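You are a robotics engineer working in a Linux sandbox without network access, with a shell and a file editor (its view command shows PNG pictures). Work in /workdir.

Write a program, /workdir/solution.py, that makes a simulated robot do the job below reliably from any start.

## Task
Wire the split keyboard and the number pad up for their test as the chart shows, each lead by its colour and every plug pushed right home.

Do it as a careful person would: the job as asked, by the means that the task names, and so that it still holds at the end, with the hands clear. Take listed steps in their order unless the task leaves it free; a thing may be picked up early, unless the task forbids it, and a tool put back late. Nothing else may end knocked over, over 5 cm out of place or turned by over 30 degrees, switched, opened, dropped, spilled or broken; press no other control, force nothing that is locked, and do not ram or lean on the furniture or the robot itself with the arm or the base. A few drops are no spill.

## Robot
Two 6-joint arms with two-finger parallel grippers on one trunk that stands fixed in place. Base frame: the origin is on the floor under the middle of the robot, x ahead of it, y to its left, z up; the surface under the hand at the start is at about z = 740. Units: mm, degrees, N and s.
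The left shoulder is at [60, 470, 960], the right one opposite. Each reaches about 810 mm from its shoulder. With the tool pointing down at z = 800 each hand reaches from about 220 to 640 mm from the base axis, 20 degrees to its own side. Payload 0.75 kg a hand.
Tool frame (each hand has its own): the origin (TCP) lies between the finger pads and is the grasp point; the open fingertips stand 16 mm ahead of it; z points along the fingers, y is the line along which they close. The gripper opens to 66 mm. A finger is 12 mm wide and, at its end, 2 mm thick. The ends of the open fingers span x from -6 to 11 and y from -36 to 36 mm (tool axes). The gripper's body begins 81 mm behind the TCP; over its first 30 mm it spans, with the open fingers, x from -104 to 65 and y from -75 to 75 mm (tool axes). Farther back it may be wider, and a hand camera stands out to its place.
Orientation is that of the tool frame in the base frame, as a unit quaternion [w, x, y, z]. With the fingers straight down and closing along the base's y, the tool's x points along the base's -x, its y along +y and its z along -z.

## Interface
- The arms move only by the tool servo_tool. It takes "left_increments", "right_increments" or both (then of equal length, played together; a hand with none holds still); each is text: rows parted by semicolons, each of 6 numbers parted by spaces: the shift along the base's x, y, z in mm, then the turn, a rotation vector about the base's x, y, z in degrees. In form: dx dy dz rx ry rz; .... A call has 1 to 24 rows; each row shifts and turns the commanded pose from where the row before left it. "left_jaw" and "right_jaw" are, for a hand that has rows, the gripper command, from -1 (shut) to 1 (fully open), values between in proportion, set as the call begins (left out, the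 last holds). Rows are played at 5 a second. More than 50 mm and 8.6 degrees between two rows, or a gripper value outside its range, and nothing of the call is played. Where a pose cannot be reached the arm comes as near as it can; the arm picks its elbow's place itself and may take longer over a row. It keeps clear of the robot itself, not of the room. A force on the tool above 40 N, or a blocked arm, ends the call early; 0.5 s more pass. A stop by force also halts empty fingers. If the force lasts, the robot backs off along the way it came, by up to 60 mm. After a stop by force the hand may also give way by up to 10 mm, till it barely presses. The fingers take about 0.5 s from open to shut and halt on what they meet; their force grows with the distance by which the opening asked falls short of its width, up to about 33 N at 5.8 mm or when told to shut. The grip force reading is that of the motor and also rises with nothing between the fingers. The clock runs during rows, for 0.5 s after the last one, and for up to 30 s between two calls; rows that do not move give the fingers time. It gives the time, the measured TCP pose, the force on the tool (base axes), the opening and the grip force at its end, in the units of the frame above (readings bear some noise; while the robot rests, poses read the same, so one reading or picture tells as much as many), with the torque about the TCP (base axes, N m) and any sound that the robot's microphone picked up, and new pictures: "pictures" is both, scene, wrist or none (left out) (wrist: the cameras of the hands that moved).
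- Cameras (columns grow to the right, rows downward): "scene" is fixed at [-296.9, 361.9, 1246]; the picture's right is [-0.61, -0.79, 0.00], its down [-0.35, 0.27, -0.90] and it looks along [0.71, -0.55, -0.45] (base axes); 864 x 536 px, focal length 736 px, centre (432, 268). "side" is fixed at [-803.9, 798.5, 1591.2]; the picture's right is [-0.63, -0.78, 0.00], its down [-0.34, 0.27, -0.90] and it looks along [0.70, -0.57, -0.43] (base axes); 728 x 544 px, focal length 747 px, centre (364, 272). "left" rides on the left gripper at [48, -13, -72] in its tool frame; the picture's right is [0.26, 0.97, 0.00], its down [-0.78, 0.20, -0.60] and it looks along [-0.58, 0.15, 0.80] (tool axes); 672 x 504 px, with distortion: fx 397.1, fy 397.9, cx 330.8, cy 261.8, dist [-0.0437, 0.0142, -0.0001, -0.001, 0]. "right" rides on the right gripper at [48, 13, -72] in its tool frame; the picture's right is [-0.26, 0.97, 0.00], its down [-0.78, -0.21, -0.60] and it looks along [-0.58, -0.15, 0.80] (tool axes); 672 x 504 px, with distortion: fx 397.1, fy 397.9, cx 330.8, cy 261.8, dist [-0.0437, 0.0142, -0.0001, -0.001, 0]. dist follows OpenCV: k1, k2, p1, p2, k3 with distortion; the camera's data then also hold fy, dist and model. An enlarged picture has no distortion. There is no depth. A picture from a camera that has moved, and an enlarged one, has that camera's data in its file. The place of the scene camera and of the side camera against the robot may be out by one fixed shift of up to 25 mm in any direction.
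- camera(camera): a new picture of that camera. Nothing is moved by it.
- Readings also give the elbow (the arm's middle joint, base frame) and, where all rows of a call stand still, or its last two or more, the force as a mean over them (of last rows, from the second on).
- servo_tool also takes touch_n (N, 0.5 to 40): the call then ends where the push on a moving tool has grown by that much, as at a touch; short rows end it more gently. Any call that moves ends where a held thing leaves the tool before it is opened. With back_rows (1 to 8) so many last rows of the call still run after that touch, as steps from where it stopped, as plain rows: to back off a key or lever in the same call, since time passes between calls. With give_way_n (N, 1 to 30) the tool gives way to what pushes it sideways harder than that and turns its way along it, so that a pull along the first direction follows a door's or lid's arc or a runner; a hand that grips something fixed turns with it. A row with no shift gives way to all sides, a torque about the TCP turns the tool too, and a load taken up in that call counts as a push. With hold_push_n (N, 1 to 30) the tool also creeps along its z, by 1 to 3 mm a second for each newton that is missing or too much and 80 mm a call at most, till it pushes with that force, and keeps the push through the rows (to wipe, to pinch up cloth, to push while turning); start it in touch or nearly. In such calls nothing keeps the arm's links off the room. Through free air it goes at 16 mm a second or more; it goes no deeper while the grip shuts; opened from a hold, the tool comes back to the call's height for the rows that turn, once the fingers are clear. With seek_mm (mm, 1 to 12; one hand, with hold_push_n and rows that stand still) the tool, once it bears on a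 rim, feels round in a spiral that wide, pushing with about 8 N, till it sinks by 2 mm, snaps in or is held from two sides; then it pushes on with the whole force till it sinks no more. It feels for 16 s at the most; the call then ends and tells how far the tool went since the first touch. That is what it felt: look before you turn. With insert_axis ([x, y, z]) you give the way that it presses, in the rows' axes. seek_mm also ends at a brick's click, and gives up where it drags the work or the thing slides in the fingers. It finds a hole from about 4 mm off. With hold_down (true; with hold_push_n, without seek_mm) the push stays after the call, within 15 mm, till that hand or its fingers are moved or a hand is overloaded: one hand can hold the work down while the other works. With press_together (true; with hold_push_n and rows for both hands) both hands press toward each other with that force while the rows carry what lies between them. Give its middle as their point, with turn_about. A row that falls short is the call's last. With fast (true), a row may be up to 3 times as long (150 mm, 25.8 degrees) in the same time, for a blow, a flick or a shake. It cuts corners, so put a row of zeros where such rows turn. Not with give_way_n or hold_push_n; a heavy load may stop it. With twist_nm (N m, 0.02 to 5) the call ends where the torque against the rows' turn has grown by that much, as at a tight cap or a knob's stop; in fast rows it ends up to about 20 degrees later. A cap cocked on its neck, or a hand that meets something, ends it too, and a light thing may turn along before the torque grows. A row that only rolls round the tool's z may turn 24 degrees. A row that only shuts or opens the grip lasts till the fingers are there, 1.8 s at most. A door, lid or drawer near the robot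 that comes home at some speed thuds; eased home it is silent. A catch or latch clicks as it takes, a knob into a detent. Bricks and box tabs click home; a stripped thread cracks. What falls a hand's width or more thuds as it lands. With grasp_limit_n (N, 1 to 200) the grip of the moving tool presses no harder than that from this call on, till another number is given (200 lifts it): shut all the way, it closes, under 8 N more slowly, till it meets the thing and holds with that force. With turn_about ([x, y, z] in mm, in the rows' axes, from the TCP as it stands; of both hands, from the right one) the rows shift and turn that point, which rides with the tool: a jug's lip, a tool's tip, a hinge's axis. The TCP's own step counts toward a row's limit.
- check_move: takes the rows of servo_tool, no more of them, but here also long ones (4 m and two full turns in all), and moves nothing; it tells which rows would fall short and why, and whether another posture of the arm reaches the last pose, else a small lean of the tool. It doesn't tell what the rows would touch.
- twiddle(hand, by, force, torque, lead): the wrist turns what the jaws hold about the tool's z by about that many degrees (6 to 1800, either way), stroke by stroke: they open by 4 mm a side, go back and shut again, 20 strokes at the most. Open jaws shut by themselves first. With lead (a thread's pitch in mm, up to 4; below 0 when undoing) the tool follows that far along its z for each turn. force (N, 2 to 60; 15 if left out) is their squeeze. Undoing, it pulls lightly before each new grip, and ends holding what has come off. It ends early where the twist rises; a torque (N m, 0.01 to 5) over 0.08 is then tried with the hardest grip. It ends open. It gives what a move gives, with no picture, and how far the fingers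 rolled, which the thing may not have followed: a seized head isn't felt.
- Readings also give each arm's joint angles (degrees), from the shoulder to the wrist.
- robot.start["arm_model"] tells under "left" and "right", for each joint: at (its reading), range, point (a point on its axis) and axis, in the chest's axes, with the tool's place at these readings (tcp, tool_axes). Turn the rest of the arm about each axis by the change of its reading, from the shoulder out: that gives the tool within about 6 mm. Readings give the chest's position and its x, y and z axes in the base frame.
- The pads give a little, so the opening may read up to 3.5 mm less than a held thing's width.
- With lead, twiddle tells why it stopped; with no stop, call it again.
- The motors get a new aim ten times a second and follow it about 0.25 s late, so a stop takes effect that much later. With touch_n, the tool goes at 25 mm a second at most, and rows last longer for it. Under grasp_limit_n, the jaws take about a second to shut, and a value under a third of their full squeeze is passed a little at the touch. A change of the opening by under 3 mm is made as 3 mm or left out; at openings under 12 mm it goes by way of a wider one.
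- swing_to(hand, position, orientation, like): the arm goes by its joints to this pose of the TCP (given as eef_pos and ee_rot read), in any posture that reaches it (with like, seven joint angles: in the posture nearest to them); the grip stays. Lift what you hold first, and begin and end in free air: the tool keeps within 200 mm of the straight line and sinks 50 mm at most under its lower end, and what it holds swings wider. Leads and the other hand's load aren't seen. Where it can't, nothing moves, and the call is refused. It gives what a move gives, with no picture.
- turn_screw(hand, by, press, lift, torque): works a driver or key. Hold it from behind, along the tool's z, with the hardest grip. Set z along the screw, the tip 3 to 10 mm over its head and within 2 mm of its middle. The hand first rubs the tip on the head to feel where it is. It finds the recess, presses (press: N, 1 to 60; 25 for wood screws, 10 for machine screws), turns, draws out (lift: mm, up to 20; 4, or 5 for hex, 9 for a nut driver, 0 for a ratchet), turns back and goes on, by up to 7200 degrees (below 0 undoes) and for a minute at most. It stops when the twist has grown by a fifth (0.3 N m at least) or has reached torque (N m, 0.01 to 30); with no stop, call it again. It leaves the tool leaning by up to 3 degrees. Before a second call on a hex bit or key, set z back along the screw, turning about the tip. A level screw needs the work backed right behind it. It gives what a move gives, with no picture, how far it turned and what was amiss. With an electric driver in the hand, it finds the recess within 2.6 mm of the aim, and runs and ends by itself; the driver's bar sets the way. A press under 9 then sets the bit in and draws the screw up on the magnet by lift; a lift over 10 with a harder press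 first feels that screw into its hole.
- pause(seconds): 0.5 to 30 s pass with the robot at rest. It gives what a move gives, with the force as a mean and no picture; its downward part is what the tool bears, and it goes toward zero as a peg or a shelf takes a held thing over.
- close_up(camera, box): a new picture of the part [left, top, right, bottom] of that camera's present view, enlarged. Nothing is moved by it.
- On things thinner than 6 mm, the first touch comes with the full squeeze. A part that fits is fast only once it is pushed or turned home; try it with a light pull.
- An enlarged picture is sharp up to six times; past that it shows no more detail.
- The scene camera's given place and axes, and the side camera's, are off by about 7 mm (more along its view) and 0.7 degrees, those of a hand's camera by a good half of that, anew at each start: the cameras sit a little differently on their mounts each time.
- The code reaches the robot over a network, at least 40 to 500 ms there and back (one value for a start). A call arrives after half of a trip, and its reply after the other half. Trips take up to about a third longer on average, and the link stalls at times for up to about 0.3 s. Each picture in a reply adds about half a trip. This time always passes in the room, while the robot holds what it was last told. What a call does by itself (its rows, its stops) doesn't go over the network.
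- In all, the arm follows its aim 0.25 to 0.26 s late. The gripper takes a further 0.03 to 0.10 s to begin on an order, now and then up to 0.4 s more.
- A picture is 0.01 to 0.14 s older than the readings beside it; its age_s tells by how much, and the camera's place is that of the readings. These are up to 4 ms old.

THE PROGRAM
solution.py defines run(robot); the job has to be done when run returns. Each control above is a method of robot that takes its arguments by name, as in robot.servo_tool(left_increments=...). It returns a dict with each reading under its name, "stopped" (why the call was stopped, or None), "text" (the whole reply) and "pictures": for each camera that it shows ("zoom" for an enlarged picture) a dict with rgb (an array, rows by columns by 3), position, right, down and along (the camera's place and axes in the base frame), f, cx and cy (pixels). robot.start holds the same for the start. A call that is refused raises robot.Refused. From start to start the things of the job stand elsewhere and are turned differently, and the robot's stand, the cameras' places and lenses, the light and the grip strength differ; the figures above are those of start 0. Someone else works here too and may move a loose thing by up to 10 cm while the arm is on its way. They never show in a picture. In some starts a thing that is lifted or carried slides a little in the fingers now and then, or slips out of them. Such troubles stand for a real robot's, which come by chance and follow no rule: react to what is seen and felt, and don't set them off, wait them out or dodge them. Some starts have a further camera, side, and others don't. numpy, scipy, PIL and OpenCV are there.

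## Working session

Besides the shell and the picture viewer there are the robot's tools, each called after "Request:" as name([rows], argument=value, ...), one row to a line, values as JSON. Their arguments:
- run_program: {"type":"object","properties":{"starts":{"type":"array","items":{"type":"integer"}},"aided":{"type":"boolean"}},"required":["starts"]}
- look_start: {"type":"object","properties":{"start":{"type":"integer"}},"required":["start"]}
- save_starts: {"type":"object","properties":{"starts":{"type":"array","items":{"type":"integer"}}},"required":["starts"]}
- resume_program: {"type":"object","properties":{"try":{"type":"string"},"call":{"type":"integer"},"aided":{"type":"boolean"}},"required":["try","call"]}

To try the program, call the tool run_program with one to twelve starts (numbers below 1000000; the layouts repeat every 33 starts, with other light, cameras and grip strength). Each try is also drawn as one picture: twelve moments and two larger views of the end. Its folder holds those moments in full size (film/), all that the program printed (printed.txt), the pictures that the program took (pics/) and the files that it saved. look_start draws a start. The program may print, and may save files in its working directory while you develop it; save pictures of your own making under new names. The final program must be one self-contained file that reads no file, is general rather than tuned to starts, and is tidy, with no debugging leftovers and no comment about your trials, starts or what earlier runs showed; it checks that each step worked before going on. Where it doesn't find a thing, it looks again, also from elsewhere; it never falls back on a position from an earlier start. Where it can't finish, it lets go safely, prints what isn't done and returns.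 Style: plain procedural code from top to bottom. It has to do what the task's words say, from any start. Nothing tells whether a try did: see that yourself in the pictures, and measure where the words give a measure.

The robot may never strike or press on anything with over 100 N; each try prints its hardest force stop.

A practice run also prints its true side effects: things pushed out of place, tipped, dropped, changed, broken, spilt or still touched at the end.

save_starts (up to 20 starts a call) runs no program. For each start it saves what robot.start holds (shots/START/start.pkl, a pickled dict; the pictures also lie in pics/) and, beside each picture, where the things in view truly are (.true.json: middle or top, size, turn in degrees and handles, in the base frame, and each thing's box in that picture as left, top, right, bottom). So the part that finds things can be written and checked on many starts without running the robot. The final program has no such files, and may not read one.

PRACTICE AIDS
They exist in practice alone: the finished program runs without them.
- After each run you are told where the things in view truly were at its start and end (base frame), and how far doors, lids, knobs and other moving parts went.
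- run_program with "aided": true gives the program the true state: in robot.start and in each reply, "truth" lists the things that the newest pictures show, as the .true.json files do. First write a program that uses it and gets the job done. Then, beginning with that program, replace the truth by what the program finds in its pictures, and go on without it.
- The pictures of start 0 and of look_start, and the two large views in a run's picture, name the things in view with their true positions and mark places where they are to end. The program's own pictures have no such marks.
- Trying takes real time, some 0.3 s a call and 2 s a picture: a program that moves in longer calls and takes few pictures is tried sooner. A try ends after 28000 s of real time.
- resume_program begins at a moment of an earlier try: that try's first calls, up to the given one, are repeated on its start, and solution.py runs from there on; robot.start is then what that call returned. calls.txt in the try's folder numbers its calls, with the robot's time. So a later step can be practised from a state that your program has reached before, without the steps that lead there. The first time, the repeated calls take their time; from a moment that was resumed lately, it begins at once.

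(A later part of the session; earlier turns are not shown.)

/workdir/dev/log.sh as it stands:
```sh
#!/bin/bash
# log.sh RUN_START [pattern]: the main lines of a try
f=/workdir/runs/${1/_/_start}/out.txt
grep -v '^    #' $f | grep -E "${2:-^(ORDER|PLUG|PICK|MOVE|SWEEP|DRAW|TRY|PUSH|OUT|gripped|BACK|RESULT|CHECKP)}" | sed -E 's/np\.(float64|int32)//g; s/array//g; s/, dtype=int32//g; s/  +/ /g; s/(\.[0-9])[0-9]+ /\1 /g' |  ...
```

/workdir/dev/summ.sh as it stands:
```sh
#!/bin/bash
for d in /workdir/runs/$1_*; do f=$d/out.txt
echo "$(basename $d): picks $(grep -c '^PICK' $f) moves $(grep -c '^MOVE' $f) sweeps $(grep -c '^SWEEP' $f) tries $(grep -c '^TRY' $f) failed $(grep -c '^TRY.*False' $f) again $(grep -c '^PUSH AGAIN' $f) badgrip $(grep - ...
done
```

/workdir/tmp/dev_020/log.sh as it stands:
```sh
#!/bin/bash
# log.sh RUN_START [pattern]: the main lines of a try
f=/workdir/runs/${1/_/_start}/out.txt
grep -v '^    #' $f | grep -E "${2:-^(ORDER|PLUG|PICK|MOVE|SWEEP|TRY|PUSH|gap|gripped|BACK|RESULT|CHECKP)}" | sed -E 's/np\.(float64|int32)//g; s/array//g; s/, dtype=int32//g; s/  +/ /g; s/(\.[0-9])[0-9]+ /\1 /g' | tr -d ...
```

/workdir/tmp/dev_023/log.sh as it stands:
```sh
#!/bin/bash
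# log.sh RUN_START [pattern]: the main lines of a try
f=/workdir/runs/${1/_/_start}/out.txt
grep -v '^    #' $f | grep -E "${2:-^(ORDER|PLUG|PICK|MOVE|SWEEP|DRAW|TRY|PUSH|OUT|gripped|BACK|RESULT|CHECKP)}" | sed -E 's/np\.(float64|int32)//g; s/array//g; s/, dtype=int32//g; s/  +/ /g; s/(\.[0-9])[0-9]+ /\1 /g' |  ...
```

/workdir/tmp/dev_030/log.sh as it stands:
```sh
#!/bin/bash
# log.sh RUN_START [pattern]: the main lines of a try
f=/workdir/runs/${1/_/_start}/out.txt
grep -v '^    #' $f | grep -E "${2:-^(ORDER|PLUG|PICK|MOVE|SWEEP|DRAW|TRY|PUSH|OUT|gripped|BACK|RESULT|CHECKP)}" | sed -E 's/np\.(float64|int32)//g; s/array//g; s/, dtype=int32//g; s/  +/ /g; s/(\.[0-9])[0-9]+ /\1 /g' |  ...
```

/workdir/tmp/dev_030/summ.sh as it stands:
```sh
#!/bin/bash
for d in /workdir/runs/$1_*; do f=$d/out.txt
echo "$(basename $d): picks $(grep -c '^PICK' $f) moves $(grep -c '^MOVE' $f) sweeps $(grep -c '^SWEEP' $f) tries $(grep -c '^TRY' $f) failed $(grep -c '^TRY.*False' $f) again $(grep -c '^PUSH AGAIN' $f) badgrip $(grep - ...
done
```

Request:
run_program(starts=[41,144,147,136,138,141,145,149,156,157,158,162], aided=true)

```text
start 41: the program ran to its end; ended at 905 s after 636 calls; force stops 0; side effects: none; picture: runs/036_start41/film.png
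truly, at the start (base frame, mm): red test lead middle [413.0, 113.0, 743.0]; red small jack plug middle [443.0, 264.0, 745.0], turned -11.0 degrees; red small jack plug middle [384.0, -38.0, 745.0], turned 169.0 degrees; blue test lead middle [299.0, -108.0, 742.0]; blue narrow usb plug middle [258.0, 125.0, 744.0], turned 20.0 degrees; blue wide usb plug middle [307.0, -349.0, 745.0], turned 180.0 degrees; yellow test lead middle [325.0, 55.0, 743.0]; yellow narrow usb plug middle [281.0, 215.0, 744.0], turned 16.0 degrees; yellow wide usb plug middle [368.0, -106.0, 745.0], turned -165.0 degrees; white test lead middle [409.0, -270.0, 743.0]; white large jack plug middle [426.0, -104.0, 747.0], turned -6.0 degrees; white large jack plug middle [394.0, -436.0, 747.0], turned 174.0 degrees; black test lead middle [322.0, -374.0, 743.0]; black power plug middle [322.0, -197.0, 746.0], turned 0.0 degrees; black power plug middle [323.0, -551.0, 746.0], turned -180.0 degrees; left keyboard half middle [506.0, 69.0, 786.0], turned 88.0 degrees
truly, at the end (base frame, mm): red test lead middle [395.0, 158.0, 763.0]; red small jack plug middle [459.0, 185.0, 780.0], turned -90.0 degrees; red small jack plug middle [459.0, 103.0, 780.0], turned 89.0 degrees; blue test lead middle [342.0, -87.0, 759.0]; blue narrow usb plug middle [455.0, 33.0, 780.0], turned -90.0 degrees; blue wide usb plug middle [455.0, -206.0, 780.0], turned -90.0 degrees; yellow test lead middle [369.0, -116.0, 762.0]; yellow narrow usb plug middle [455.0, -65.0, 780.0], turned -90.0 degrees; yellow wide usb plug middle [455.0, -158.0, 780.0], turned -90.0 degrees; white test lead middle [388.0, -322.0, 769.0]; white large jack plug middle [466.0, -254.0, 780.0], turned -90.0 degrees; white large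 jack plug middle [466.0, -397.0, 780.0], turned -89.0 degrees; black test lead middle [374.0, -402.0, 765.0]; black power plug middle [456.0, -302.0, 780.0], turned -90.0 degrees; black power plug middle [456.0, -497.0, 780.0], turned -90.0 degrees; right keyboard half middle [523.0, 220.0, 786.0], turned 90.0 degrees

start 144: the program ran to its end; ended at 930 s after 689 calls; force stops 1, the hardest at 40 N; side effects: none; picture: runs/036_start144/film.png
truly, at the start (base frame, mm): red test lead middle [411.0, 101.0, 744.0]; red small jack plug middle [392.0, 254.0, 745.0], turned 4.0 degrees; red small jack plug middle [429.0, -52.0, 745.0], turned -176.0 degrees; blue test lead middle [295.0, -89.0, 742.0]; blue narrow usb plug middle [302.0, 151.0, 744.0], turned -2.0 degrees; yellow test lead middle [397.0, 104.0, 743.0]; yellow narrow usb plug middle [455.0, 259.0, 744.0], turned -21.0 degrees; yellow wide usb plug middle [338.0, -51.0, 745.0], turned 159.0 degrees; white test lead middle [420.0, -388.0, 743.0]; white large jack plug middle [397.0, -223.0, 747.0], turned 8.0 degrees; white large jack plug middle [446.0, -553.0, 747.0], turned -172.0 degrees; black test lead middle [392.0, -304.0, 743.0]; black power plug middle [365.0, -129.0, 746.0], turned 9.0 degrees; black power plug middle [420.0, -479.0, 746.0], turned -171.0 degrees; left keyboard half middle [500.0, 77.0, 785.0], turned 86.0 degrees; number pad middle [522.0, -55.0, 786.0], turned 91.0 degrees
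truly, at the end (base frame, mm): red test lead middle [405.0, 216.0, 752.0]; red small jack plug middle [441.0, 194.0, 778.0], turned -91.0 degrees; red small jack plug middle [418.0, 134.0, 746.0], turned -164.0 degrees; blue test lead middle [345.0, -77.0, 758.0]; blue narrow usb plug middle [455.0, 53.0, 779.0], turned -90.0 degrees; blue wide usb plug middle [455.0, -206.0, 780.0], turned -90.0 degrees; yellow test lead middle [369.0, -111.0, 762.0]; yellow narrow usb plug middle [455.0, -65.0, 780.0], turned -90.0 degrees; yellow wide usb plug middle [455.0, -158.0, 780.0], turned -90.0 degrees; white test lead middle [396.0, -316.0, 765.0]; white large jack plug middle [466.0, -254.0, 780.0], turned -90.0 degrees; white large jack plug middle [466.0, -397.0, 780.0], turned 92.0 degrees; black test lead middle [374.0, -399.0, 765.0]; black power plug middle [456.0, -302.0, 780.0], turned -90.0 degrees; black power plug middle [456.0, -497.0, 780.0], turned -91.0 degrees; right keyboard half middle [505.0, 229.0, 785.0], turned 90.0 degrees
Not done: the red lead is not in the LINK socket of the left half.

start 147: the program ran to its end; ended at 941 s after 712 calls; force stops 0; side effects: none; picture: runs/036_start147/film.png
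truly, at the start (base frame, mm): red test lead middle [433.0, 145.0, 743.0]; red small jack plug middle [458.0, 297.0, 745.0], turned -9.0 degrees; red small jack plug middle [410.0, -8.0, 745.0], turned 171.0 degrees; blue test lead middle [278.0, 63.0, 742.0]; blue narrow usb plug middle [259.0, 303.0, 744.0], turned 4.0 degrees; blue wide usb plug middle [296.0, -178.0, 745.0], turned -176.0 degrees; yellow test lead middle [315.0, 85.0, 743.0]; yellow narrow usb plug middle [309.0, 250.0, 744.0], turned 2.0 degrees; yellow wide usb plug middle [322.0, -82.0, 745.0], turned -178.0 degrees; white test lead middle [402.0, -313.0, 743.0]; white large jack plug middle [371.0, -149.0, 747.0], turned 11.0 degrees; white large jack plug middle [434.0, -477.0, 747.0], turned -169.0 degrees; black test lead middle [413.0, -411.0, 744.0]; black power plug middle [409.0, -235.0, 746.0], turned 2.0 degrees; black power plug middle [417.0, -587.0, 746.0], turned -179.0 degrees; left keyboard half middle [517.0, 81.0, 786.0], turned 93.0 degrees
truly, at the end (base frame, mm): red test lead middle [367.0, 149.0, 766.0]; red small jack plug middle [441.0, 191.0, 778.0], turned -90.0 degrees; red small jack plug middle [459.0, 117.0, 780.0], turned 90.0 degrees; blue test lead middle [344.0, -81.0, 758.0]; blue narrow usb plug middle [455.0, 47.0, 779.0], turned -90.0 degrees; blue wide usb plug middle [455.0, -206.0, 780.0], turned -90.0 degrees; yellow test lead middle [368.0, -115.0, 764.0]; yellow narrow usb plug middle [455.0, -65.0, 780.0], turned -90.0 degrees; yellow wide usb plug middle [455.0, -158.0, 780.0], turned -90.0 degrees; white test lead middle [396.0, -309.0, 761.0]; white large jack plug middle [466.0, -254.0, 780.0], turned -90.0 degrees; white large jack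 plug middle [466.0, -397.0, 780.0], turned 90.0 degrees; black test lead middle [374.0, -402.0, 765.0]; black power plug middle [455.0, -302.0, 780.0], turned -90.0 degrees; black power plug middle [456.0, -497.0, 780.0], turned -90.0 degrees; right keyboard half middle [505.0, 226.0, 785.0], turned 90.0 degrees

start 136: the program ran to its end; ended at 972 s after 716 calls; force stops 1, the hardest at 40 N; side effects: none; picture: runs/036_start136/film.png
truly, at the start (base frame, mm): red test lead middle [461.0, 57.0, 743.0]; red small jack plug middle [488.0, 209.0, 745.0], turned -10.0 degrees; red small jack plug middle [436.0, -95.0, 745.0], turned 170.0 degrees; blue test lead middle [410.0, -132.0, 742.0]; blue narrow usb plug middle [354.0, 102.0, 744.0], turned 15.0 degrees; blue wide usb plug middle [453.0, -369.0, 745.0], turned -172.0 degrees; yellow test lead middle [345.0, 57.0, 743.0]; yellow narrow usb plug middle [309.0, 218.0, 744.0], turned 13.0 degrees; yellow wide usb plug middle [381.0, -105.0, 745.0], turned -167.0 degrees; white test lead middle [472.0, -407.0, 743.0]; white large jack plug middle [477.0, -241.0, 747.0], turned 1.0 degrees; white large jack plug middle [465.0, -574.0, 747.0], turned 178.0 degrees; black test lead middle [485.0, -306.0, 744.0]; black power plug middle [489.0, -130.0, 746.0], turned -4.0 degrees; black power plug middle [507.0, -480.0, 746.0], turned -167.0 degrees; left keyboard half middle [569.0, 19.0, 786.0], turned 93.0 degrees
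truly, at the end (base frame, mm): red test lead middle [449.0, 104.0, 763.0]; red small jack plug middle [508.0, 128.0, 780.0], turned -86.0 degrees; red small jack plug middle [509.0, 55.0, 780.0], turned 92.0 degrees; blue test lead middle [394.0, -132.0, 758.0]; blue narrow usb plug middle [505.0, -15.0, 780.0], turned -90.0 degrees; blue wide usb plug middle [505.0, -256.0, 780.0], turned -90.0 degrees; yellow test lead middle [417.0, -166.0, 767.0]; yellow narrow usb plug middle [505.0, -115.0, 780.0], turned -91.0 degrees; yellow wide usb plug middle [505.0, -208.0, 780.0], turned -90.0 degrees; white test lead middle [427.0, -374.0, 775.0]; white large jack plug middle [516.0, -304.0, 780.0], turned 90.0 degrees; white large jack plug middle [516.0, -447.0, 780.0], turned 89.0 degrees; black test lead middle [426.0, -445.0, 764.0]; black power plug middle [506.0, -352.0, 780.0], turned 90.0 degrees; black power plug middle [506.0, -547.0, 780.0], turned 88.0 degrees; right keyboard half middle [569.0, 167.0, 786.0], turned 94.0 degrees

start 138: the program ran to its end; ended at 903 s after 710 calls; force stops 0; side effects: none; picture: runs/036_start138/film.png
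truly, at the start (base frame, mm): red test lead middle [492.0, 69.0, 743.0]; red small jack plug middle [487.0, 222.0, 745.0], turned 2.0 degrees; red small jack plug middle [498.0, -85.0, 745.0], turned -178.0 degrees; blue test lead middle [323.0, -60.0, 742.0]; blue narrow usb plug middle [298.0, 179.0, 744.0], turned 6.0 degrees; blue wide usb plug middle [348.0, -300.0, 745.0], turned -174.0 degrees; yellow test lead middle [412.0, 114.0, 743.0]; yellow narrow usb plug middle [402.0, 279.0, 744.0], turned 3.0 degrees; yellow wide usb plug middle [421.0, -53.0, 745.0], turned -177.0 degrees; white test lead middle [455.0, -310.0, 745.0]; white large jack plug middle [430.0, -146.0, 747.0], turned -1.0 degrees; white large jack plug middle [468.0, -475.0, 747.0], turned 171.0 degrees; black test lead middle [420.0, -374.0, 743.0]; black power plug middle [481.0, -208.0, 746.0], turned -20.0 degrees; black power plug middle [377.0, -544.0, 746.0], turned 169.0 degrees; left keyboard half middle [555.0, 73.0, 786.0], turned 95.0 degrees
truly, at the end (base frame, mm): red test lead middle [456.0, 144.0, 765.0]; red small jack plug middle [491.0, 186.0, 778.0], turned -89.0 degrees; red small jack plug middle [509.0, 108.0, 780.0], turned -89.0 degrees; blue test lead middle [392.0, -84.0, 758.0]; blue narrow usb plug middle [505.0, 38.0, 780.0], turned -90.0 degrees; blue wide usb plug middle [505.0, -206.0, 780.0], turned -90.0 degrees; yellow test lead middle [418.0, -117.0, 764.0]; yellow narrow usb plug middle [505.0, -71.0, 780.0], turned -90.0 degrees; yellow wide usb plug middle [505.0, -158.0, 780.0], turned -89.0 degrees; white test lead middle [428.0, -322.0, 766.0]; white large jack plug middle [516.0, -254.0, 780.0], turned -90.0 degrees; white large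 jack plug middle [516.0, -397.0, 780.0], turned -90.0 degrees; black test lead middle [425.0, -404.0, 762.0]; black power plug middle [506.0, -302.0, 780.0], turned -90.0 degrees; black power plug middle [505.0, -497.0, 779.0], turned -90.0 degrees; right keyboard half middle [555.0, 222.0, 785.0], turned 90.0 degrees

start 141: the program ran to its end; ended at 979 s after 712 calls; force stops 1, the hardest at 40 N; side effects: none; picture: runs/036_start141/film.png
truly, at the start (base frame, mm): red test lead middle [466.0, 127.0, 743.0]; red small jack plug middle [460.0, 281.0, 745.0], turned 2.0 degrees; red small jack plug middle [474.0, -27.0, 745.0], turned -177.0 degrees; blue test lead middle [356.0, -58.0, 742.0]; blue narrow usb plug middle [352.0, 183.0, 744.0], turned 1.0 degrees; blue wide usb plug middle [359.0, -299.0, 745.0], turned -179.0 degrees; yellow test lead middle [389.0, 107.0, 743.0]; yellow narrow usb plug middle [370.0, 271.0, 744.0], turned 6.0 degrees; yellow wide usb plug middle [408.0, -58.0, 745.0], turned -174.0 degrees; white test lead middle [421.0, -272.0, 743.0]; white large jack plug middle [475.0, -114.0, 747.0], turned -19.0 degrees; white large jack plug middle [368.0, -430.0, 747.0], turned 161.0 degrees; black test lead middle [466.0, -418.0, 743.0]; black power plug middle [457.0, -241.0, 746.0], turned 3.0 degrees; black power plug middle [477.0, -594.0, 746.0], turned -177.0 degrees; left keyboard half middle [611.0, 75.0, 786.0], turned 90.0 degrees
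truly, at the end (base frame, mm): red test lead middle [502.0, 169.0, 762.0]; red small jack plug middle [559.0, 202.0, 780.0], turned -89.0 degrees; red small jack plug middle [559.0, 110.0, 780.0], turned 89.0 degrees; blue test lead middle [443.0, -84.0, 758.0]; blue narrow usb plug middle [555.0, 40.0, 780.0], turned -90.0 degrees; blue wide usb plug middle [555.0, -206.0, 780.0], turned -90.0 degrees; yellow test lead middle [468.0, -116.0, 764.0]; yellow narrow usb plug middle [555.0, -67.0, 780.0], turned -90.0 degrees; yellow wide usb plug middle [555.0, -158.0, 780.0], turned -90.0 degrees; white test lead middle [477.0, -330.0, 767.0]; white large jack plug middle [566.0, -254.0, 780.0], turned -90.0 degrees; white large jack plug middle [566.0, -397.0, 780.0], turned -90.0 degrees; black test lead middle [474.0, -403.0, 764.0]; black power plug middle [556.0, -302.0, 780.0], turned -90.0 degrees; black power plug middle [556.0, -497.0, 780.0], turned -90.0 degrees; right keyboard half middle [623.0, 238.0, 786.0], turned 90.0 degrees

start 145: the program ran to its end; ended at 970 s after 639 calls; force stops 0; side effects: none; picture: runs/036_start145/film.png
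truly, at the start (base frame, mm): red test lead middle [386.0, 145.0, 743.0]; red small jack plug middle [403.0, 299.0, 745.0], turned -6.0 degrees; red small jack plug middle [370.0, -8.0, 745.0], turned 174.0 degrees; blue test lead middle [267.0, 58.0, 742.0]; blue narrow usb plug middle [279.0, 298.0, 744.0], turned -3.0 degrees; blue wide usb plug middle [256.0, -184.0, 745.0], turned 177.0 degrees; yellow test lead middle [287.0, 49.0, 744.0]; yellow narrow usb plug middle [264.0, 212.0, 745.0], turned 11.0 degrees; yellow wide usb plug middle [297.0, -117.0, 745.0], turned -176.0 degrees; white test lead middle [329.0, -263.0, 743.0]; white large jack plug middle [384.0, -105.0, 747.0], turned -19.0 degrees; white large jack plug middle [277.0, -421.0, 747.0], turned 161.0 degrees; black test lead middle [404.0, -399.0, 743.0]; black power plug middle [436.0, -225.0, 746.0], turned -10.0 degrees; black power plug middle [374.0, -573.0, 746.0], turned 170.0 degrees; left keyboard half middle [521.0, 72.0, 786.0], turned 89.0 degrees
truly, at the end (base frame, mm): red test lead middle [378.0, 158.0, 763.0]; red small jack plug middle [459.0, 190.0, 780.0], turned -90.0 degrees; red small jack plug middle [459.0, 107.0, 780.0], turned -93.0 degrees; blue test lead middle [342.0, -85.0, 758.0]; blue narrow usb plug middle [455.0, 37.0, 780.0], turned -90.0 degrees; blue wide usb plug middle [455.0, -206.0, 780.0], turned -90.0 degrees; yellow test lead middle [368.0, -114.0, 764.0]; yellow narrow usb plug middle [455.0, -65.0, 780.0], turned -91.0 degrees; yellow wide usb plug middle [455.0, -158.0, 780.0], turned -90.0 degrees; white test lead middle [377.0, -329.0, 768.0]; white large jack plug middle [466.0, -254.0, 780.0], turned -90.0 degrees; white large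 jack plug middle [466.0, -397.0, 780.0], turned -90.0 degrees; black test lead middle [374.0, -403.0, 765.0]; black power plug middle [455.0, -302.0, 780.0], turned -88.0 degrees; black power plug middle [456.0, -497.0, 780.0], turned -90.0 degrees; right keyboard half middle [523.0, 225.0, 786.0], turned 90.0 degrees

start 149: the program ran to its end; ended at 1016 s after 785 calls; force stops 0; side effects: none; picture: runs/036_start149/film.png
truly, at the start (base frame, mm): red test lead middle [378.0, 146.0, 743.0]; red small jack plug middle [349.0, 297.0, 745.0], turned 11.0 degrees; red small jack plug middle [410.0, -5.0, 745.0], turned -169.0 degrees; blue test lead middle [255.0, -97.0, 742.0]; blue narrow usb plug middle [241.0, 143.0, 744.0], turned 3.0 degrees; blue wide usb plug middle [269.0, -338.0, 745.0], turned -177.0 degrees; yellow test lead middle [292.0, 38.0, 743.0]; yellow narrow usb plug middle [287.0, 204.0, 744.0], turned 2.0 degrees; yellow wide usb plug middle [297.0, -128.0, 745.0], turned -178.0 degrees; white test lead middle [392.0, -314.0, 743.0]; white large jack plug middle [394.0, -147.0, 747.0], turned 2.0 degrees; white large jack plug middle [354.0, -475.0, 747.0], turned 156.0 degrees; black test lead middle [427.0, -401.0, 743.0]; black power plug middle [459.0, -228.0, 746.0], turned -16.0 degrees; black power plug middle [428.0, -576.0, 746.0], turned -175.0 degrees; left keyboard half middle [514.0, 72.0, 786.0], turned 90.0 degrees
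truly, at the end (base frame, mm): red test lead middle [392.0, 163.0, 762.0]; red small jack plug middle [459.0, 179.0, 780.0], turned -90.0 degrees; red small jack plug middle [459.0, 108.0, 780.0], turned 89.0 degrees; blue test lead middle [342.0, -84.0, 759.0]; blue narrow usb plug middle [455.0, 38.0, 780.0], turned -90.0 degrees; blue wide usb plug middle [455.0, -206.0, 780.0], turned -90.0 degrees; yellow test lead middle [368.0, -118.0, 764.0]; yellow narrow usb plug middle [455.0, -71.0, 780.0], turned -90.0 degrees; yellow wide usb plug middle [455.0, -158.0, 780.0], turned -90.0 degrees; white test lead middle [379.0, -323.0, 760.0]; white large jack plug middle [466.0, -254.0, 780.0], turned -90.0 degrees; white large jack plug middle [466.0, -397.0, 780.0], turned -90.0 degrees; black test lead middle [373.0, -396.0, 771.0]; black power plug middle [456.0, -302.0, 780.0], turned 91.0 degrees; black power plug middle [455.0, -497.0, 780.0], turned 90.0 degrees; right keyboard half middle [523.0, 214.0, 786.0], turned 90.0 degrees

start 156: the program ran to its end; ended at 881 s after 718 calls; force stops 0; side effects: none; picture: runs/036_start156/film.png
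truly, at the start (base frame, mm): red test lead middle [396.0, 92.0, 743.0]; red small jack plug middle [432.0, 242.0, 745.0], turned -13.0 degrees; red small jack plug middle [361.0, -58.0, 745.0], turned 167.0 degrees; blue test lead middle [288.0, -47.0, 745.0]; blue narrow usb plug middle [269.0, 191.0, 744.0], turned 2.0 degrees; blue wide usb plug middle [360.0, -268.0, 747.0], turned -144.0 degrees; yellow test lead middle [331.0, 76.0, 743.0]; yellow narrow usb plug middle [357.0, 239.0, 744.0], turned -9.0 degrees; yellow wide usb plug middle [305.0, -89.0, 745.0], turned 171.0 degrees; white test lead middle [288.0, -340.0, 743.0]; white large jack plug middle [332.0, -179.0, 747.0], turned -16.0 degrees; white large jack plug middle [269.0, -503.0, 747.0], turned 178.0 degrees; black test lead middle [380.0, -448.0, 743.0]; black power plug middle [424.0, -277.0, 746.0], turned -15.0 degrees; black power plug middle [336.0, -619.0, 746.0], turned 166.0 degrees; left keyboard half middle [522.0, 25.0, 786.0], turned 90.0 degrees
truly, at the end (base frame, mm): red test lead middle [420.0, 67.0, 777.0]; red small jack plug middle [459.0, 133.0, 780.0], turned -90.0 degrees; red small jack plug middle [459.0, 60.0, 780.0], turned -90.0 degrees; blue test lead middle [344.0, -129.0, 758.0]; blue narrow usb plug middle [455.0, -10.0, 780.0], turned -90.0 degrees; blue wide usb plug middle [455.0, -256.0, 780.0], turned -90.0 degrees; yellow test lead middle [368.0, -164.0, 765.0]; yellow narrow usb plug middle [455.0, -116.0, 780.0], turned -91.0 degrees; yellow wide usb plug middle [455.0, -208.0, 780.0], turned -90.0 degrees; white test lead middle [401.0, -385.0, 761.0]; white large jack plug middle [466.0, -304.0, 780.0], turned -90.0 degrees; white large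 jack plug middle [466.0, -447.0, 780.0], turned -89.0 degrees; black test lead middle [376.0, -455.0, 760.0]; black power plug middle [456.0, -352.0, 780.0], turned -90.0 degrees; black power plug middle [456.0, -547.0, 780.0], turned -90.0 degrees; right keyboard half middle [523.0, 168.0, 786.0], turned 90.0 degrees

start 157: the program ran to its end; ended at 1007 s after 688 calls; force stops 0; side effects: none; picture: runs/036_start157/film.png
truly, at the start (base frame, mm): red test lead middle [334.0, 128.0, 746.0]; red small jack plug middle [385.0, 266.0, 745.0], turned -10.0 degrees; red small jack plug middle [332.0, -5.0, 746.0], turned -149.0 degrees; blue test lead middle [359.0, -44.0, 742.0]; blue narrow usb plug middle [361.0, 195.0, 744.0], turned -3.0 degrees; blue wide usb plug middle [351.0, -285.0, 745.0], turned 179.0 degrees; yellow test lead middle [313.0, 122.0, 743.0]; yellow narrow usb plug middle [331.0, 286.0, 744.0], turned -6.0 degrees; yellow wide usb plug middle [296.0, -44.0, 745.0], turned 174.0 degrees; white test lead middle [389.0, -291.0, 743.0]; white large jack plug middle [397.0, -124.0, 747.0], turned -3.0 degrees; white large jack plug middle [382.0, -458.0, 747.0], turned 177.0 degrees; black test lead middle [260.0, -242.0, 743.0]; black power plug middle [247.0, -66.0, 746.0], turned 4.0 degrees; black power plug middle [275.0, -419.0, 746.0], turned -176.0 degrees; left keyboard half middle [522.0, 74.0, 786.0], turned 90.0 degrees
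truly, at the end (base frame, mm): red test lead middle [390.0, 140.0, 767.0]; red small jack plug middle [459.0, 191.0, 780.0], turned -90.0 degrees; red small jack plug middle [459.0, 109.0, 780.0], turned 89.0 degrees; blue test lead middle [368.0, -47.0, 758.0]; blue narrow usb plug middle [455.0, 39.0, 780.0], turned -91.0 degrees; blue wide usb plug middle [455.0, -206.0, 780.0], turned -90.0 degrees; yellow test lead middle [359.0, -121.0, 763.0]; yellow narrow usb plug middle [437.0, -69.0, 778.0], turned -91.0 degrees; yellow wide usb plug middle [455.0, -158.0, 780.0], turned -90.0 degrees; white test lead middle [383.0, -322.0, 760.0]; white large jack plug middle [466.0, -254.0, 780.0], turned -90.0 degrees; white large jack plug middle [466.0, -397.0, 780.0], turned -90.0 degrees; black test lead middle [373.0, -403.0, 767.0]; black power plug middle [455.0, -302.0, 780.0], turned -89.0 degrees; black power plug middle [455.0, -497.0, 780.0], turned -90.0 degrees; right keyboard half middle [523.0, 226.0, 786.0], turned 90.0 degrees

start 158: the program ran to its end; ended at 1139 s after 717 calls; force stops 0; side effects: none; picture: runs/036_start158/film.png
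truly, at the start (base frame, mm): red test lead middle [383.0, 111.0, 743.0]; red small jack plug middle [422.0, 260.0, 745.0], turned -15.0 degrees; red small jack plug middle [345.0, -38.0, 745.0], turned 166.0 degrees; blue test lead middle [324.0, -86.0, 742.0]; blue narrow usb plug middle [381.0, 147.0, 744.0], turned -22.0 degrees; blue wide usb plug middle [288.0, -325.0, 745.0], turned 172.0 degrees; yellow test lead middle [330.0, 64.0, 743.0]; yellow narrow usb plug middle [355.0, 227.0, 744.0], turned -12.0 degrees; yellow wide usb plug middle [304.0, -100.0, 745.0], turned 171.0 degrees; white test lead middle [393.0, -307.0, 743.0]; white large jack plug middle [376.0, -141.0, 747.0], turned 6.0 degrees; white large jack plug middle [413.0, -472.0, 747.0], turned -174.0 degrees; black test lead middle [387.0, -415.0, 744.0]; black power plug middle [426.0, -243.0, 746.0], turned -13.0 degrees; black power plug middle [347.0, -587.0, 746.0], turned 167.0 degrees; left keyboard half middle [522.0, 75.0, 786.0], turned 90.0 degrees
truly, at the end (base frame, mm): red test lead middle [376.0, 152.0, 767.0]; red small jack plug middle [459.0, 187.0, 780.0], turned -90.0 degrees; red small jack plug middle [459.0, 110.0, 780.0], turned 90.0 degrees; blue test lead middle [343.0, -78.0, 759.0]; blue narrow usb plug middle [455.0, 40.0, 780.0], turned -90.0 degrees; blue wide usb plug middle [455.0, -206.0, 780.0], turned -90.0 degrees; yellow test lead middle [369.0, -115.0, 762.0]; yellow narrow usb plug middle [455.0, -65.0, 780.0], turned -90.0 degrees; yellow wide usb plug middle [455.0, -158.0, 780.0], turned -90.0 degrees; white test lead middle [399.0, -315.0, 766.0]; white large jack plug middle [466.0, -254.0, 780.0], turned -90.0 degrees; white large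 jack plug middle [466.0, -397.0, 780.0], turned 90.0 degrees; black test lead middle [376.0, -403.0, 763.0]; black power plug middle [455.0, -302.0, 779.0], turned -91.0 degrees; black power plug middle [456.0, -497.0, 780.0], turned -90.0 degrees; right keyboard half middle [523.0, 222.0, 786.0], turned 90.0 degrees

start 162: the program ran to its end; ended at 1004 s after 722 calls; force stops 0; side effects: none; picture: runs/036_start162/film.png
truly, at the start (base frame, mm): red test lead middle [361.0, 13.0, 743.0]; red small jack plug middle [405.0, 160.0, 745.0], turned -17.0 degrees; red small jack plug middle [318.0, -135.0, 745.0], turned 164.0 degrees; blue test lead middle [216.0, 21.0, 742.0]; blue narrow usb plug middle [230.0, 261.0, 744.0], turned -3.0 degrees; blue wide usb plug middle [203.0, -220.0, 745.0], turned 177.0 degrees; yellow test lead middle [275.0, 119.0, 743.0]; yellow narrow usb plug middle [267.0, 284.0, 744.0], turned 3.0 degrees; yellow wide usb plug middle [283.0, -47.0, 745.0], turned -177.0 degrees; white test lead middle [364.0, -386.0, 743.0]; white large jack plug middle [326.0, -223.0, 747.0], turned 13.0 degrees; white large jack plug middle [403.0, -548.0, 747.0], turned -167.0 degrees; black test lead middle [249.0, -294.0, 743.0]; black power plug middle [240.0, -117.0, 746.0], turned 3.0 degrees; black power plug middle [259.0, -470.0, 746.0], turned -177.0 degrees; left keyboard half middle [453.0, 74.0, 786.0], turned 84.0 degrees
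truly, at the end (base frame, mm): red test lead middle [318.0, 152.0, 764.0]; red small jack plug middle [391.0, 192.0, 778.0], turned -90.0 degrees; red small jack plug middle [409.0, 108.0, 780.0], turned 91.0 degrees; blue test lead middle [293.0, -90.0, 758.0]; blue narrow usb plug middle [405.0, 39.0, 780.0], turned -90.0 degrees; blue wide usb plug middle [405.0, -206.0, 780.0], turned -90.0 degrees; yellow test lead middle [318.0, -113.0, 764.0]; yellow narrow usb plug middle [405.0, -65.0, 780.0], turned -92.0 degrees; yellow wide usb plug middle [405.0, -158.0, 780.0], turned -90.0 degrees; white test lead middle [333.0, -316.0, 761.0]; white large jack plug middle [416.0, -254.0, 780.0], turned -90.0 degrees; white large jack plug middle [416.0, -397.0, 780.0], turned 87.0 degrees; black test lead middle [323.0, -401.0, 767.0]; black power plug middle [406.0, -302.0, 780.0], turned -90.0 degrees; black power plug middle [405.0, -497.0, 780.0], turned -91.0 degrees; right keyboard half middle [455.0, 227.0, 785.0], turned 90.0 degrees
```

```bash
cd /workdir; dev/summ.sh 036; grep -h "passed its limit\|pop\|left the" runs/036_*/out.txt | cut -c1-260; dev/log.sh 036_144 | tail -40
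```

```text
036_start136: picks 16 moves 6 sweeps 1 tries 10 failed 0 again 0 badgrip 0 putback 0 stops 1 downs 33 overviews 6 maxOUT -0.40 minheld 0.44 0
036_start138: picks 15 moves 5 sweeps 1 tries 10 failed 0 again 0 badgrip 0 putback 0 stops 0 downs 29 overviews 7 maxOUT -0.17 minheld 0.42 0
036_start141: picks 14 moves 4 sweeps 0 tries 10 failed 0 again 0 badgrip 0 putback 0 stops 1 downs 27 overviews 6 maxOUT -0.20 minheld 0.40 0
036_start144: picks 14 moves 5 sweeps 0 tries 9 failed 0 again 0 badgrip 0 putback 0 stops 1 downs 28 overviews 9 maxOUT -0.33 minheld 0.41 0
036_start145: picks 14 moves 4 sweeps 0 tries 10 failed 0 again 0 badgrip 0 putback 0 stops 0 downs 26 overviews 6 maxOUT -0.28 minheld 0.37 0
036_start147: picks 14 moves 4 sweeps 1 tries 10 failed 0 again 0 badgrip 0 putback 0 stops 0 downs 28 overviews 7 maxOUT -0.16 minheld 0.43 0
036_start149: picks 14 moves 4 sweeps 1 tries 10 failed 0 again 0 badgrip 0 putback 0 stops 0 downs 39 overviews 23 maxOUT -0.23 minheld 0.55 1
036_start156: picks 13 moves 2 sweeps 0 tries 11 failed 1 again 0 badgrip 0 putback 1 stops 0 downs 25 overviews 6 maxOUT -0.37 minheld 0.39 0
036_start157: picks 14 moves 4 sweeps 0 tries 10 failed 0 again 0 badgrip 0 putback 0 stops 0 downs 30 overviews 7 maxOUT -0.31 minheld 0.34 0
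036_start158: picks 15 moves 5 sweeps 0 tries 10 failed 0 again 0 badgrip 0 putback 0 stops 0 downs 28 overviews 9 maxOUT -0.10 minheld 0.43 0
036_start162: picks 15 moves 5 sweeps 1 tries 10 failed 0 again 0 badgrip 0 putback 0 stops 0 downs 31 overviews 9 maxOUT -0.17 minheld 0.60 0
036_start41: picks 14 moves 4 sweeps 0 tries 10 failed 0 again 0 badgrip 0 putback 0 stops 0 downs 26 overviews 6 maxOUT -0.26 minheld 0.54 0
    #676 l 2 at [502.99  59.78 793.62] aim [-2.49 -4.28 -1.12] F [ 4. -4.  1.] w 9.40  stopped in row 2 (left hand): the force on the tool passed its limit at 40 N (the readings are from after the stop); the commanded pose is now the measured one t926/1078
    #622 l 5 at [555.25 215.21 793.7 ] aim [ -2.65 -10.31  -0.4 ] F [ 6. -4.  3.] w 9.70  stopped in row 5 (left hand): the force on the tool passed its limit at 40 N (the readings are from after the stop); the commanded pose is now the measured one t868/988
    #572 l 5 at [454.15  61.12 793.91] aim [-2.85 -7.62 -0.41] F [ 5. -7.  3.] w 13.90  stopped in row 5 (left hand): the force on the tool passed its limit at 40 N (the readings are from after the stop); the commanded pose is now the measured one t789/939
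    #681 r 2 at [ 341.29 -246.02  762.48] aim [-0.79 -2.48 -1.18] F [1. 1. 1.] w 0.00  stopped in row 2 (right hand): the held thing left the tool; the commanded pose is now the measured one t896/1090
RESULT blue left half True
CHECKPOINT 586 red right half
OUT None 0
PLUG red small jack [389.9 254.6 746.08] 103.6 roll -0.7 right half room 56.3 T[392.0, 253.0, 746.0]/12.0/90 [427.0, -53.0, 746.0]/-173.0/90
PICK left {17.0, 20.0, 0.0, 0.0, 10.9, 23.9, 0.0, 0.0}
gripped 9.6 True [-13.1 1.0 22.0 -2.8 21.3 0.07]
DRAW [388.0 253.1 825.61] [363.5 423.5 827.82] 434.84
TRY small jack right half left 20 home True [19.8 -1.1 0.83]
OUT -0.6 0.60
RESULT red right half True
CHECKPOINT 628 red left half
RESULT red left half False
CHECKPOINT 639 black supply
OUT -1.3 -0.47
RESULT black supply True
CHECKPOINT 643 black tester
OUT -1.5 -0.51
RESULT black tester True
CHECKPOINT 646 white tester
OUT -0.3 0.42
RESULT white tester True
CHECKPOINT 649 white microphone
OUT -0.3 0.48
RESULT white microphone True
CHECKPOINT 652 yellow tester
OUT -0.3 0.46
RESULT yellow tester True
CHECKPOINT 655 yellow number pad
OUT -0.5 0.21
RESULT yellow number pad True
CHECKPOINT 658 blue tester
OUT -0.5 0.45
RESULT blue tester True
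CHECKPOINT 661 blue left half
RESULT blue left half True
CHECKPOINT 673 red right half
OUT -0.6 0.29
RESULT red right half True
CHECKPOINT 676 red left half
RESULT red left half False
```

View /workdir/runs/036_start144/film.png

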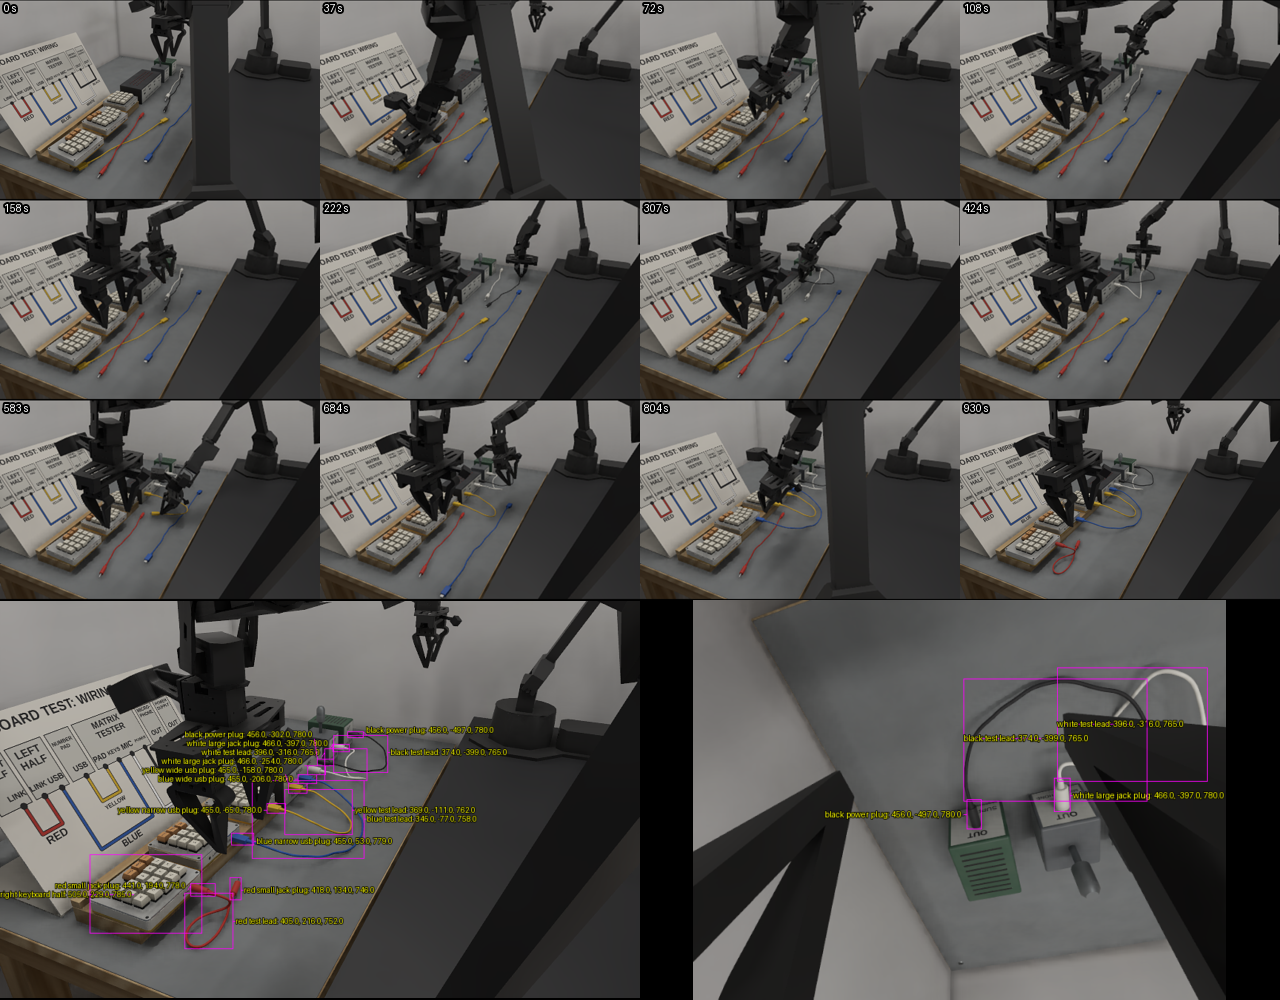

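```bash
cd /workdir; f=runs/036_start144/out.txt; grep -n "left half" $f | cut -c1-230 | head -40; awk '/^CHECKPOINT 5[0-9][0-9] blue left/,/^CHECKPOINT 586/' $f | grep -E "^(feel|push|TRY|again|survey|socket|OUT|gap|ready|touch|face)|passed" | cut -c1-200; awk '/^CHECKPOINT 628/,/^CHECKPOINT 639/' $f | cut -c1-200
```

```text
51:survey left half [482.93 106.9  767.28   0.11  -0.    -1.84] 0.25
54:survey left half [443.98  89.26 775.75  -0.64  -0.23  -0.61] 0.92
57:survey left half [446.65  89.74 777.59  -1.66   0.17  -1.54] 0.94
72:pushed left half 5.35 [ 5.35 -1.73  1.62]
76:survey left half [452.2   87.6  778.48  -1.19  -0.     0.2 ] 0.92
77:socket left half LINK left 20 0 [452.1   87.31 778.38  -0.47  -0.19   1.08] 8 w0.3 w0.3 m0.0 m0.0 s0.1 s0.2 T[503.0, 77.0, 785.0]/88.0/1
80:survey left half [448.51  87.11 778.06  -0.68   0.16   0.33] 0.90
81:socket left half USB left 20 0 [448.24  86.83 778.19  -0.08   0.03   0.55] 8 w0.2 w0.2 m0.0 m0.1 s0.5 s0.2 T[503.0, 77.0, 785.0]/88.0/1
170:ORDER [('black', 'supply', None), ('black', 'tester', None), ('white', 'tester', -85), ('white', 'microphone', None), ('yellow', 'tester', None), ('yellow', 'number pad', None), ('blue', 'tester', None), ('blue', 'left half', 
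745:CHECKPOINT 531 blue left half
748:again left half USB [ 0.55 -0.13 -0.17 -0.56 -0.26 -0.21] 8 8 T[503.0, 77.0, 785.0]/88.0/1
757:PLUG blue narrow usb [295.88 213.21 745.63] 96.49 roll 1.29 left half room 150.40 T[299.0, 208.0, 744.0]/4.0/90
803:TRY narrow usb left half left 20 home True [27.59  8.67  1.84]
808:again left half USB [-2.16  9.43  7.5   0.75  0.23  0.26] 1 8 T[523.0, 88.0, 786.0]/90.0/0
811:survey left half [422.77 104.3  801.7   -2.43   1.11   0.11] 0.42
814:survey left half [466.22  98.69 778.76  -1.74   0.78   1.4 ] 0.73
817:survey left half [469.97  96.42 779.99  -0.62   1.07   5.04] 0.29
820:survey left half [466.86  95.84 786.01  -0.53   0.23   6.4 ] 0.33
821:RESULT blue left half True
884:CHECKPOINT 628 red left half
886:again left half LINK [  3.09 -12.74  -0.31   0.52   0.19  -0.38] 1 8 T[523.0, 88.0, 786.0]/90.0/0
889:survey left half [466.4   94.63 787.87  -0.68   0.07   4.97] 0.28
892:survey left half [469.47  94.48 778.41  -0.5   -0.15   2.31] 0.89
895:survey left half [465.91  91.87 787.05  -0.62   0.18   5.15] 0.33
898:survey left half [460.88  94.05 792.05  -0.7   -0.2    5.48] 0.48
899:RESULT red left half False
943:CHECKPOINT 661 blue left half
946:again left half USB [ -8.05 -10.07  -2.24   0.67   0.24  -0.3 ] 1 8 T[523.0, 88.0, 786.0]/90.0/0
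949:survey left half [472.12  92.17 779.41  -0.53   1.     3.61] 0.29
952:survey left half [472.47  93.05 778.72  -0.54   0.73   0.77] 0.57
955:survey left half [474.17  95.7  779.7   -0.07   0.38  -0.42] 0.43
958:survey left half [470.73  93.72 786.45  -0.36   0.33   4.02] 0.33
959:RESULT blue left half True
966:CHECKPOINT 676 red left half
968:again left half LINK [ -0.74 -15.36   8.57   0.41   0.18  -0.66] 2 8 T[523.0, 88.0, 786.0]/90.0/0
971:survey left half [470.72  95.3  787.01  -0.41   0.3    2.9 ] 0.33
974:survey left half [474.05  94.22 780.98  -0.28  -0.12  -0.21] 0.89
977:survey left half [470.33  95.58 787.59  -0.51   0.2    2.48] 0.28
980:survey left half [473.22  95.26 781.16  -0.04  -0.     0.45] 0.48
981:RESULT red left half False
again left half USB [ 0.55 -0.13 -0.17 -0.56 -0.26 -0.21] 8 8 T[503.0, 77.0, 785.0]/88.0/1
OUT None 0
face [ 0.23  1.23  0.96 -0.    0.    0.  ] 1 1 m 0.00 T[503.0, 77.0, 785.0]/88.0/1
touch [ 2.16 -6.89 -0.23] [ 2.16  2.96 -0.23] [ 3.7 -7.7 -1.2]
face [ 0.   -0.14  0.22 -0.    0.    0.  ] 1 1 m 0.00 T[503.0, 77.0, 785.0]/88.0/1
ready [0.  0.  0.4] [-2.44  1.49  0.77]
feel 0 [-1.44 -0.87 -0.79] [-6.9  7.5  2.2]
feel 1 [-0.94 -0.58  0.39] [-7.6  9.3 -0.2]
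feel 2 [ 1.24  0.16 -0.13] [ 1.3 -6.1 -4.4]
feel 3 [0.91 0.4  1.41] [-7.1  5.3 -4.4]
push 5 (0, 0, 0) [ 2.83 -1.12 -0.22] False [-14.6   9.7   1.6] 
push 12 (0, 0, 0) [ 5.6  -2.59  0.39] False [ -3.4 -11.2  -7.7] 
push 19 (0, 0, 0) [ 6.51 -2.42  0.51] False [-20.    3.6  -4.7] 
push 26 (0, 0, 0) [27.54 10.    3.49] True [-21.4   2.9  -1.6] 
    #572 l 5 at [454.15  61.12 793.91] aim [-2.85 -7.62 -0.41] F [ 5. -7.  3.] w 13.90  stopped in row 5 (left hand): the force on the tool passed its limit at 40 N (the readings are from after the st
push 26 (0, 0, 0) [27.59  8.67  1.84] True [ 4.8 -7.3  3. ] STOPPED
TRY narrow usb left half left 20 home True [27.59  8.67  1.84]
again left half USB [-2.16  9.43  7.5   0.75  0.23  0.26] 1 8 T[523.0, 88.0, 786.0]/90.0/0
survey left half [422.77 104.3  801.7   -2.43   1.11   0.11] 0.42
survey left half [466.22  98.69 778.76  -1.74   0.78   1.4 ] 0.73
survey left half [469.97  96.42 779.99  -0.62   1.07   5.04] 0.29
survey left half [466.86  95.84 786.01  -0.53   0.23   6.4 ] 0.33
CHECKPOINT 628 red left half
    #629 l 3 at [401.14 121.19 867.13] aim [-6.19 -9.77 -6.  ] F [-6.  8.  1.] w 66.00  t863/1019
again left half LINK [  3.09 -12.74  -0.31   0.52   0.19  -0.38] 1 8 T[523.0, 88.0, 786.0]/90.0/0
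    #632 l 2 at [420.08 136.24 868.06] aim [-5.53 -6.93  2.22] F [ 6. -8. -3.] w 66.00  t865/1022
offsets left [-0.03  0.02  0.04 -1.89  1.12  0.62]
survey left half [466.4   94.63 787.87  -0.68   0.07   4.97] 0.28
    #634 l 3 at [346.49 132.42 908.61] aim [-9.47 -4.58 -0.53] F [ 6. -7. -2.] w 66.00  t868/1025
offsets left [-0.02  0.02  0.04 -1.76  1.01  0.46]
survey left half [469.47  94.48 778.41  -0.5   -0.15   2.31] 0.89
    #636 l 4 at [419.8  129.94 868.89] aim [-3.   -7.02 -5.65] F [-6.  7.  1.] w 66.00  t871/1029
offsets left [ 0.01  0.03  0.06 -1.5   0.73  0.06]
survey left half [465.91  91.87 787.05  -0.62   0.18   5.15] 0.33
    #638 l 3 at [380.34 177.11 889.18] aim [-5.45 -0.33 -1.33] F [ 7. -6. -2.] w 66.00  t873/1032
offsets left [ 0.03  0.05  0.1  -1.47  0.54 -0.2 ]
survey left half [460.88  94.05 792.05  -0.7   -0.2    5.48] 0.48
RESULT red left half False
CHECKPOINT 639 black supply
```

```bash
cd /workdir; ls runs/036_start144/v | grep -E "^06[23]" | tr '\n' ' '; python dev/view.py 036_144:630,631,633,635,637,639 3 600
```

```text
0627.pkl 0627.png 0628.pkl 0628.png 0630.pkl 0630.png 0631.pkl 0631.png 0633.pkl 0633.png 0635.pkl 0635.png 0637.pkl 0637.png 0639.pkl 0639.png 
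```

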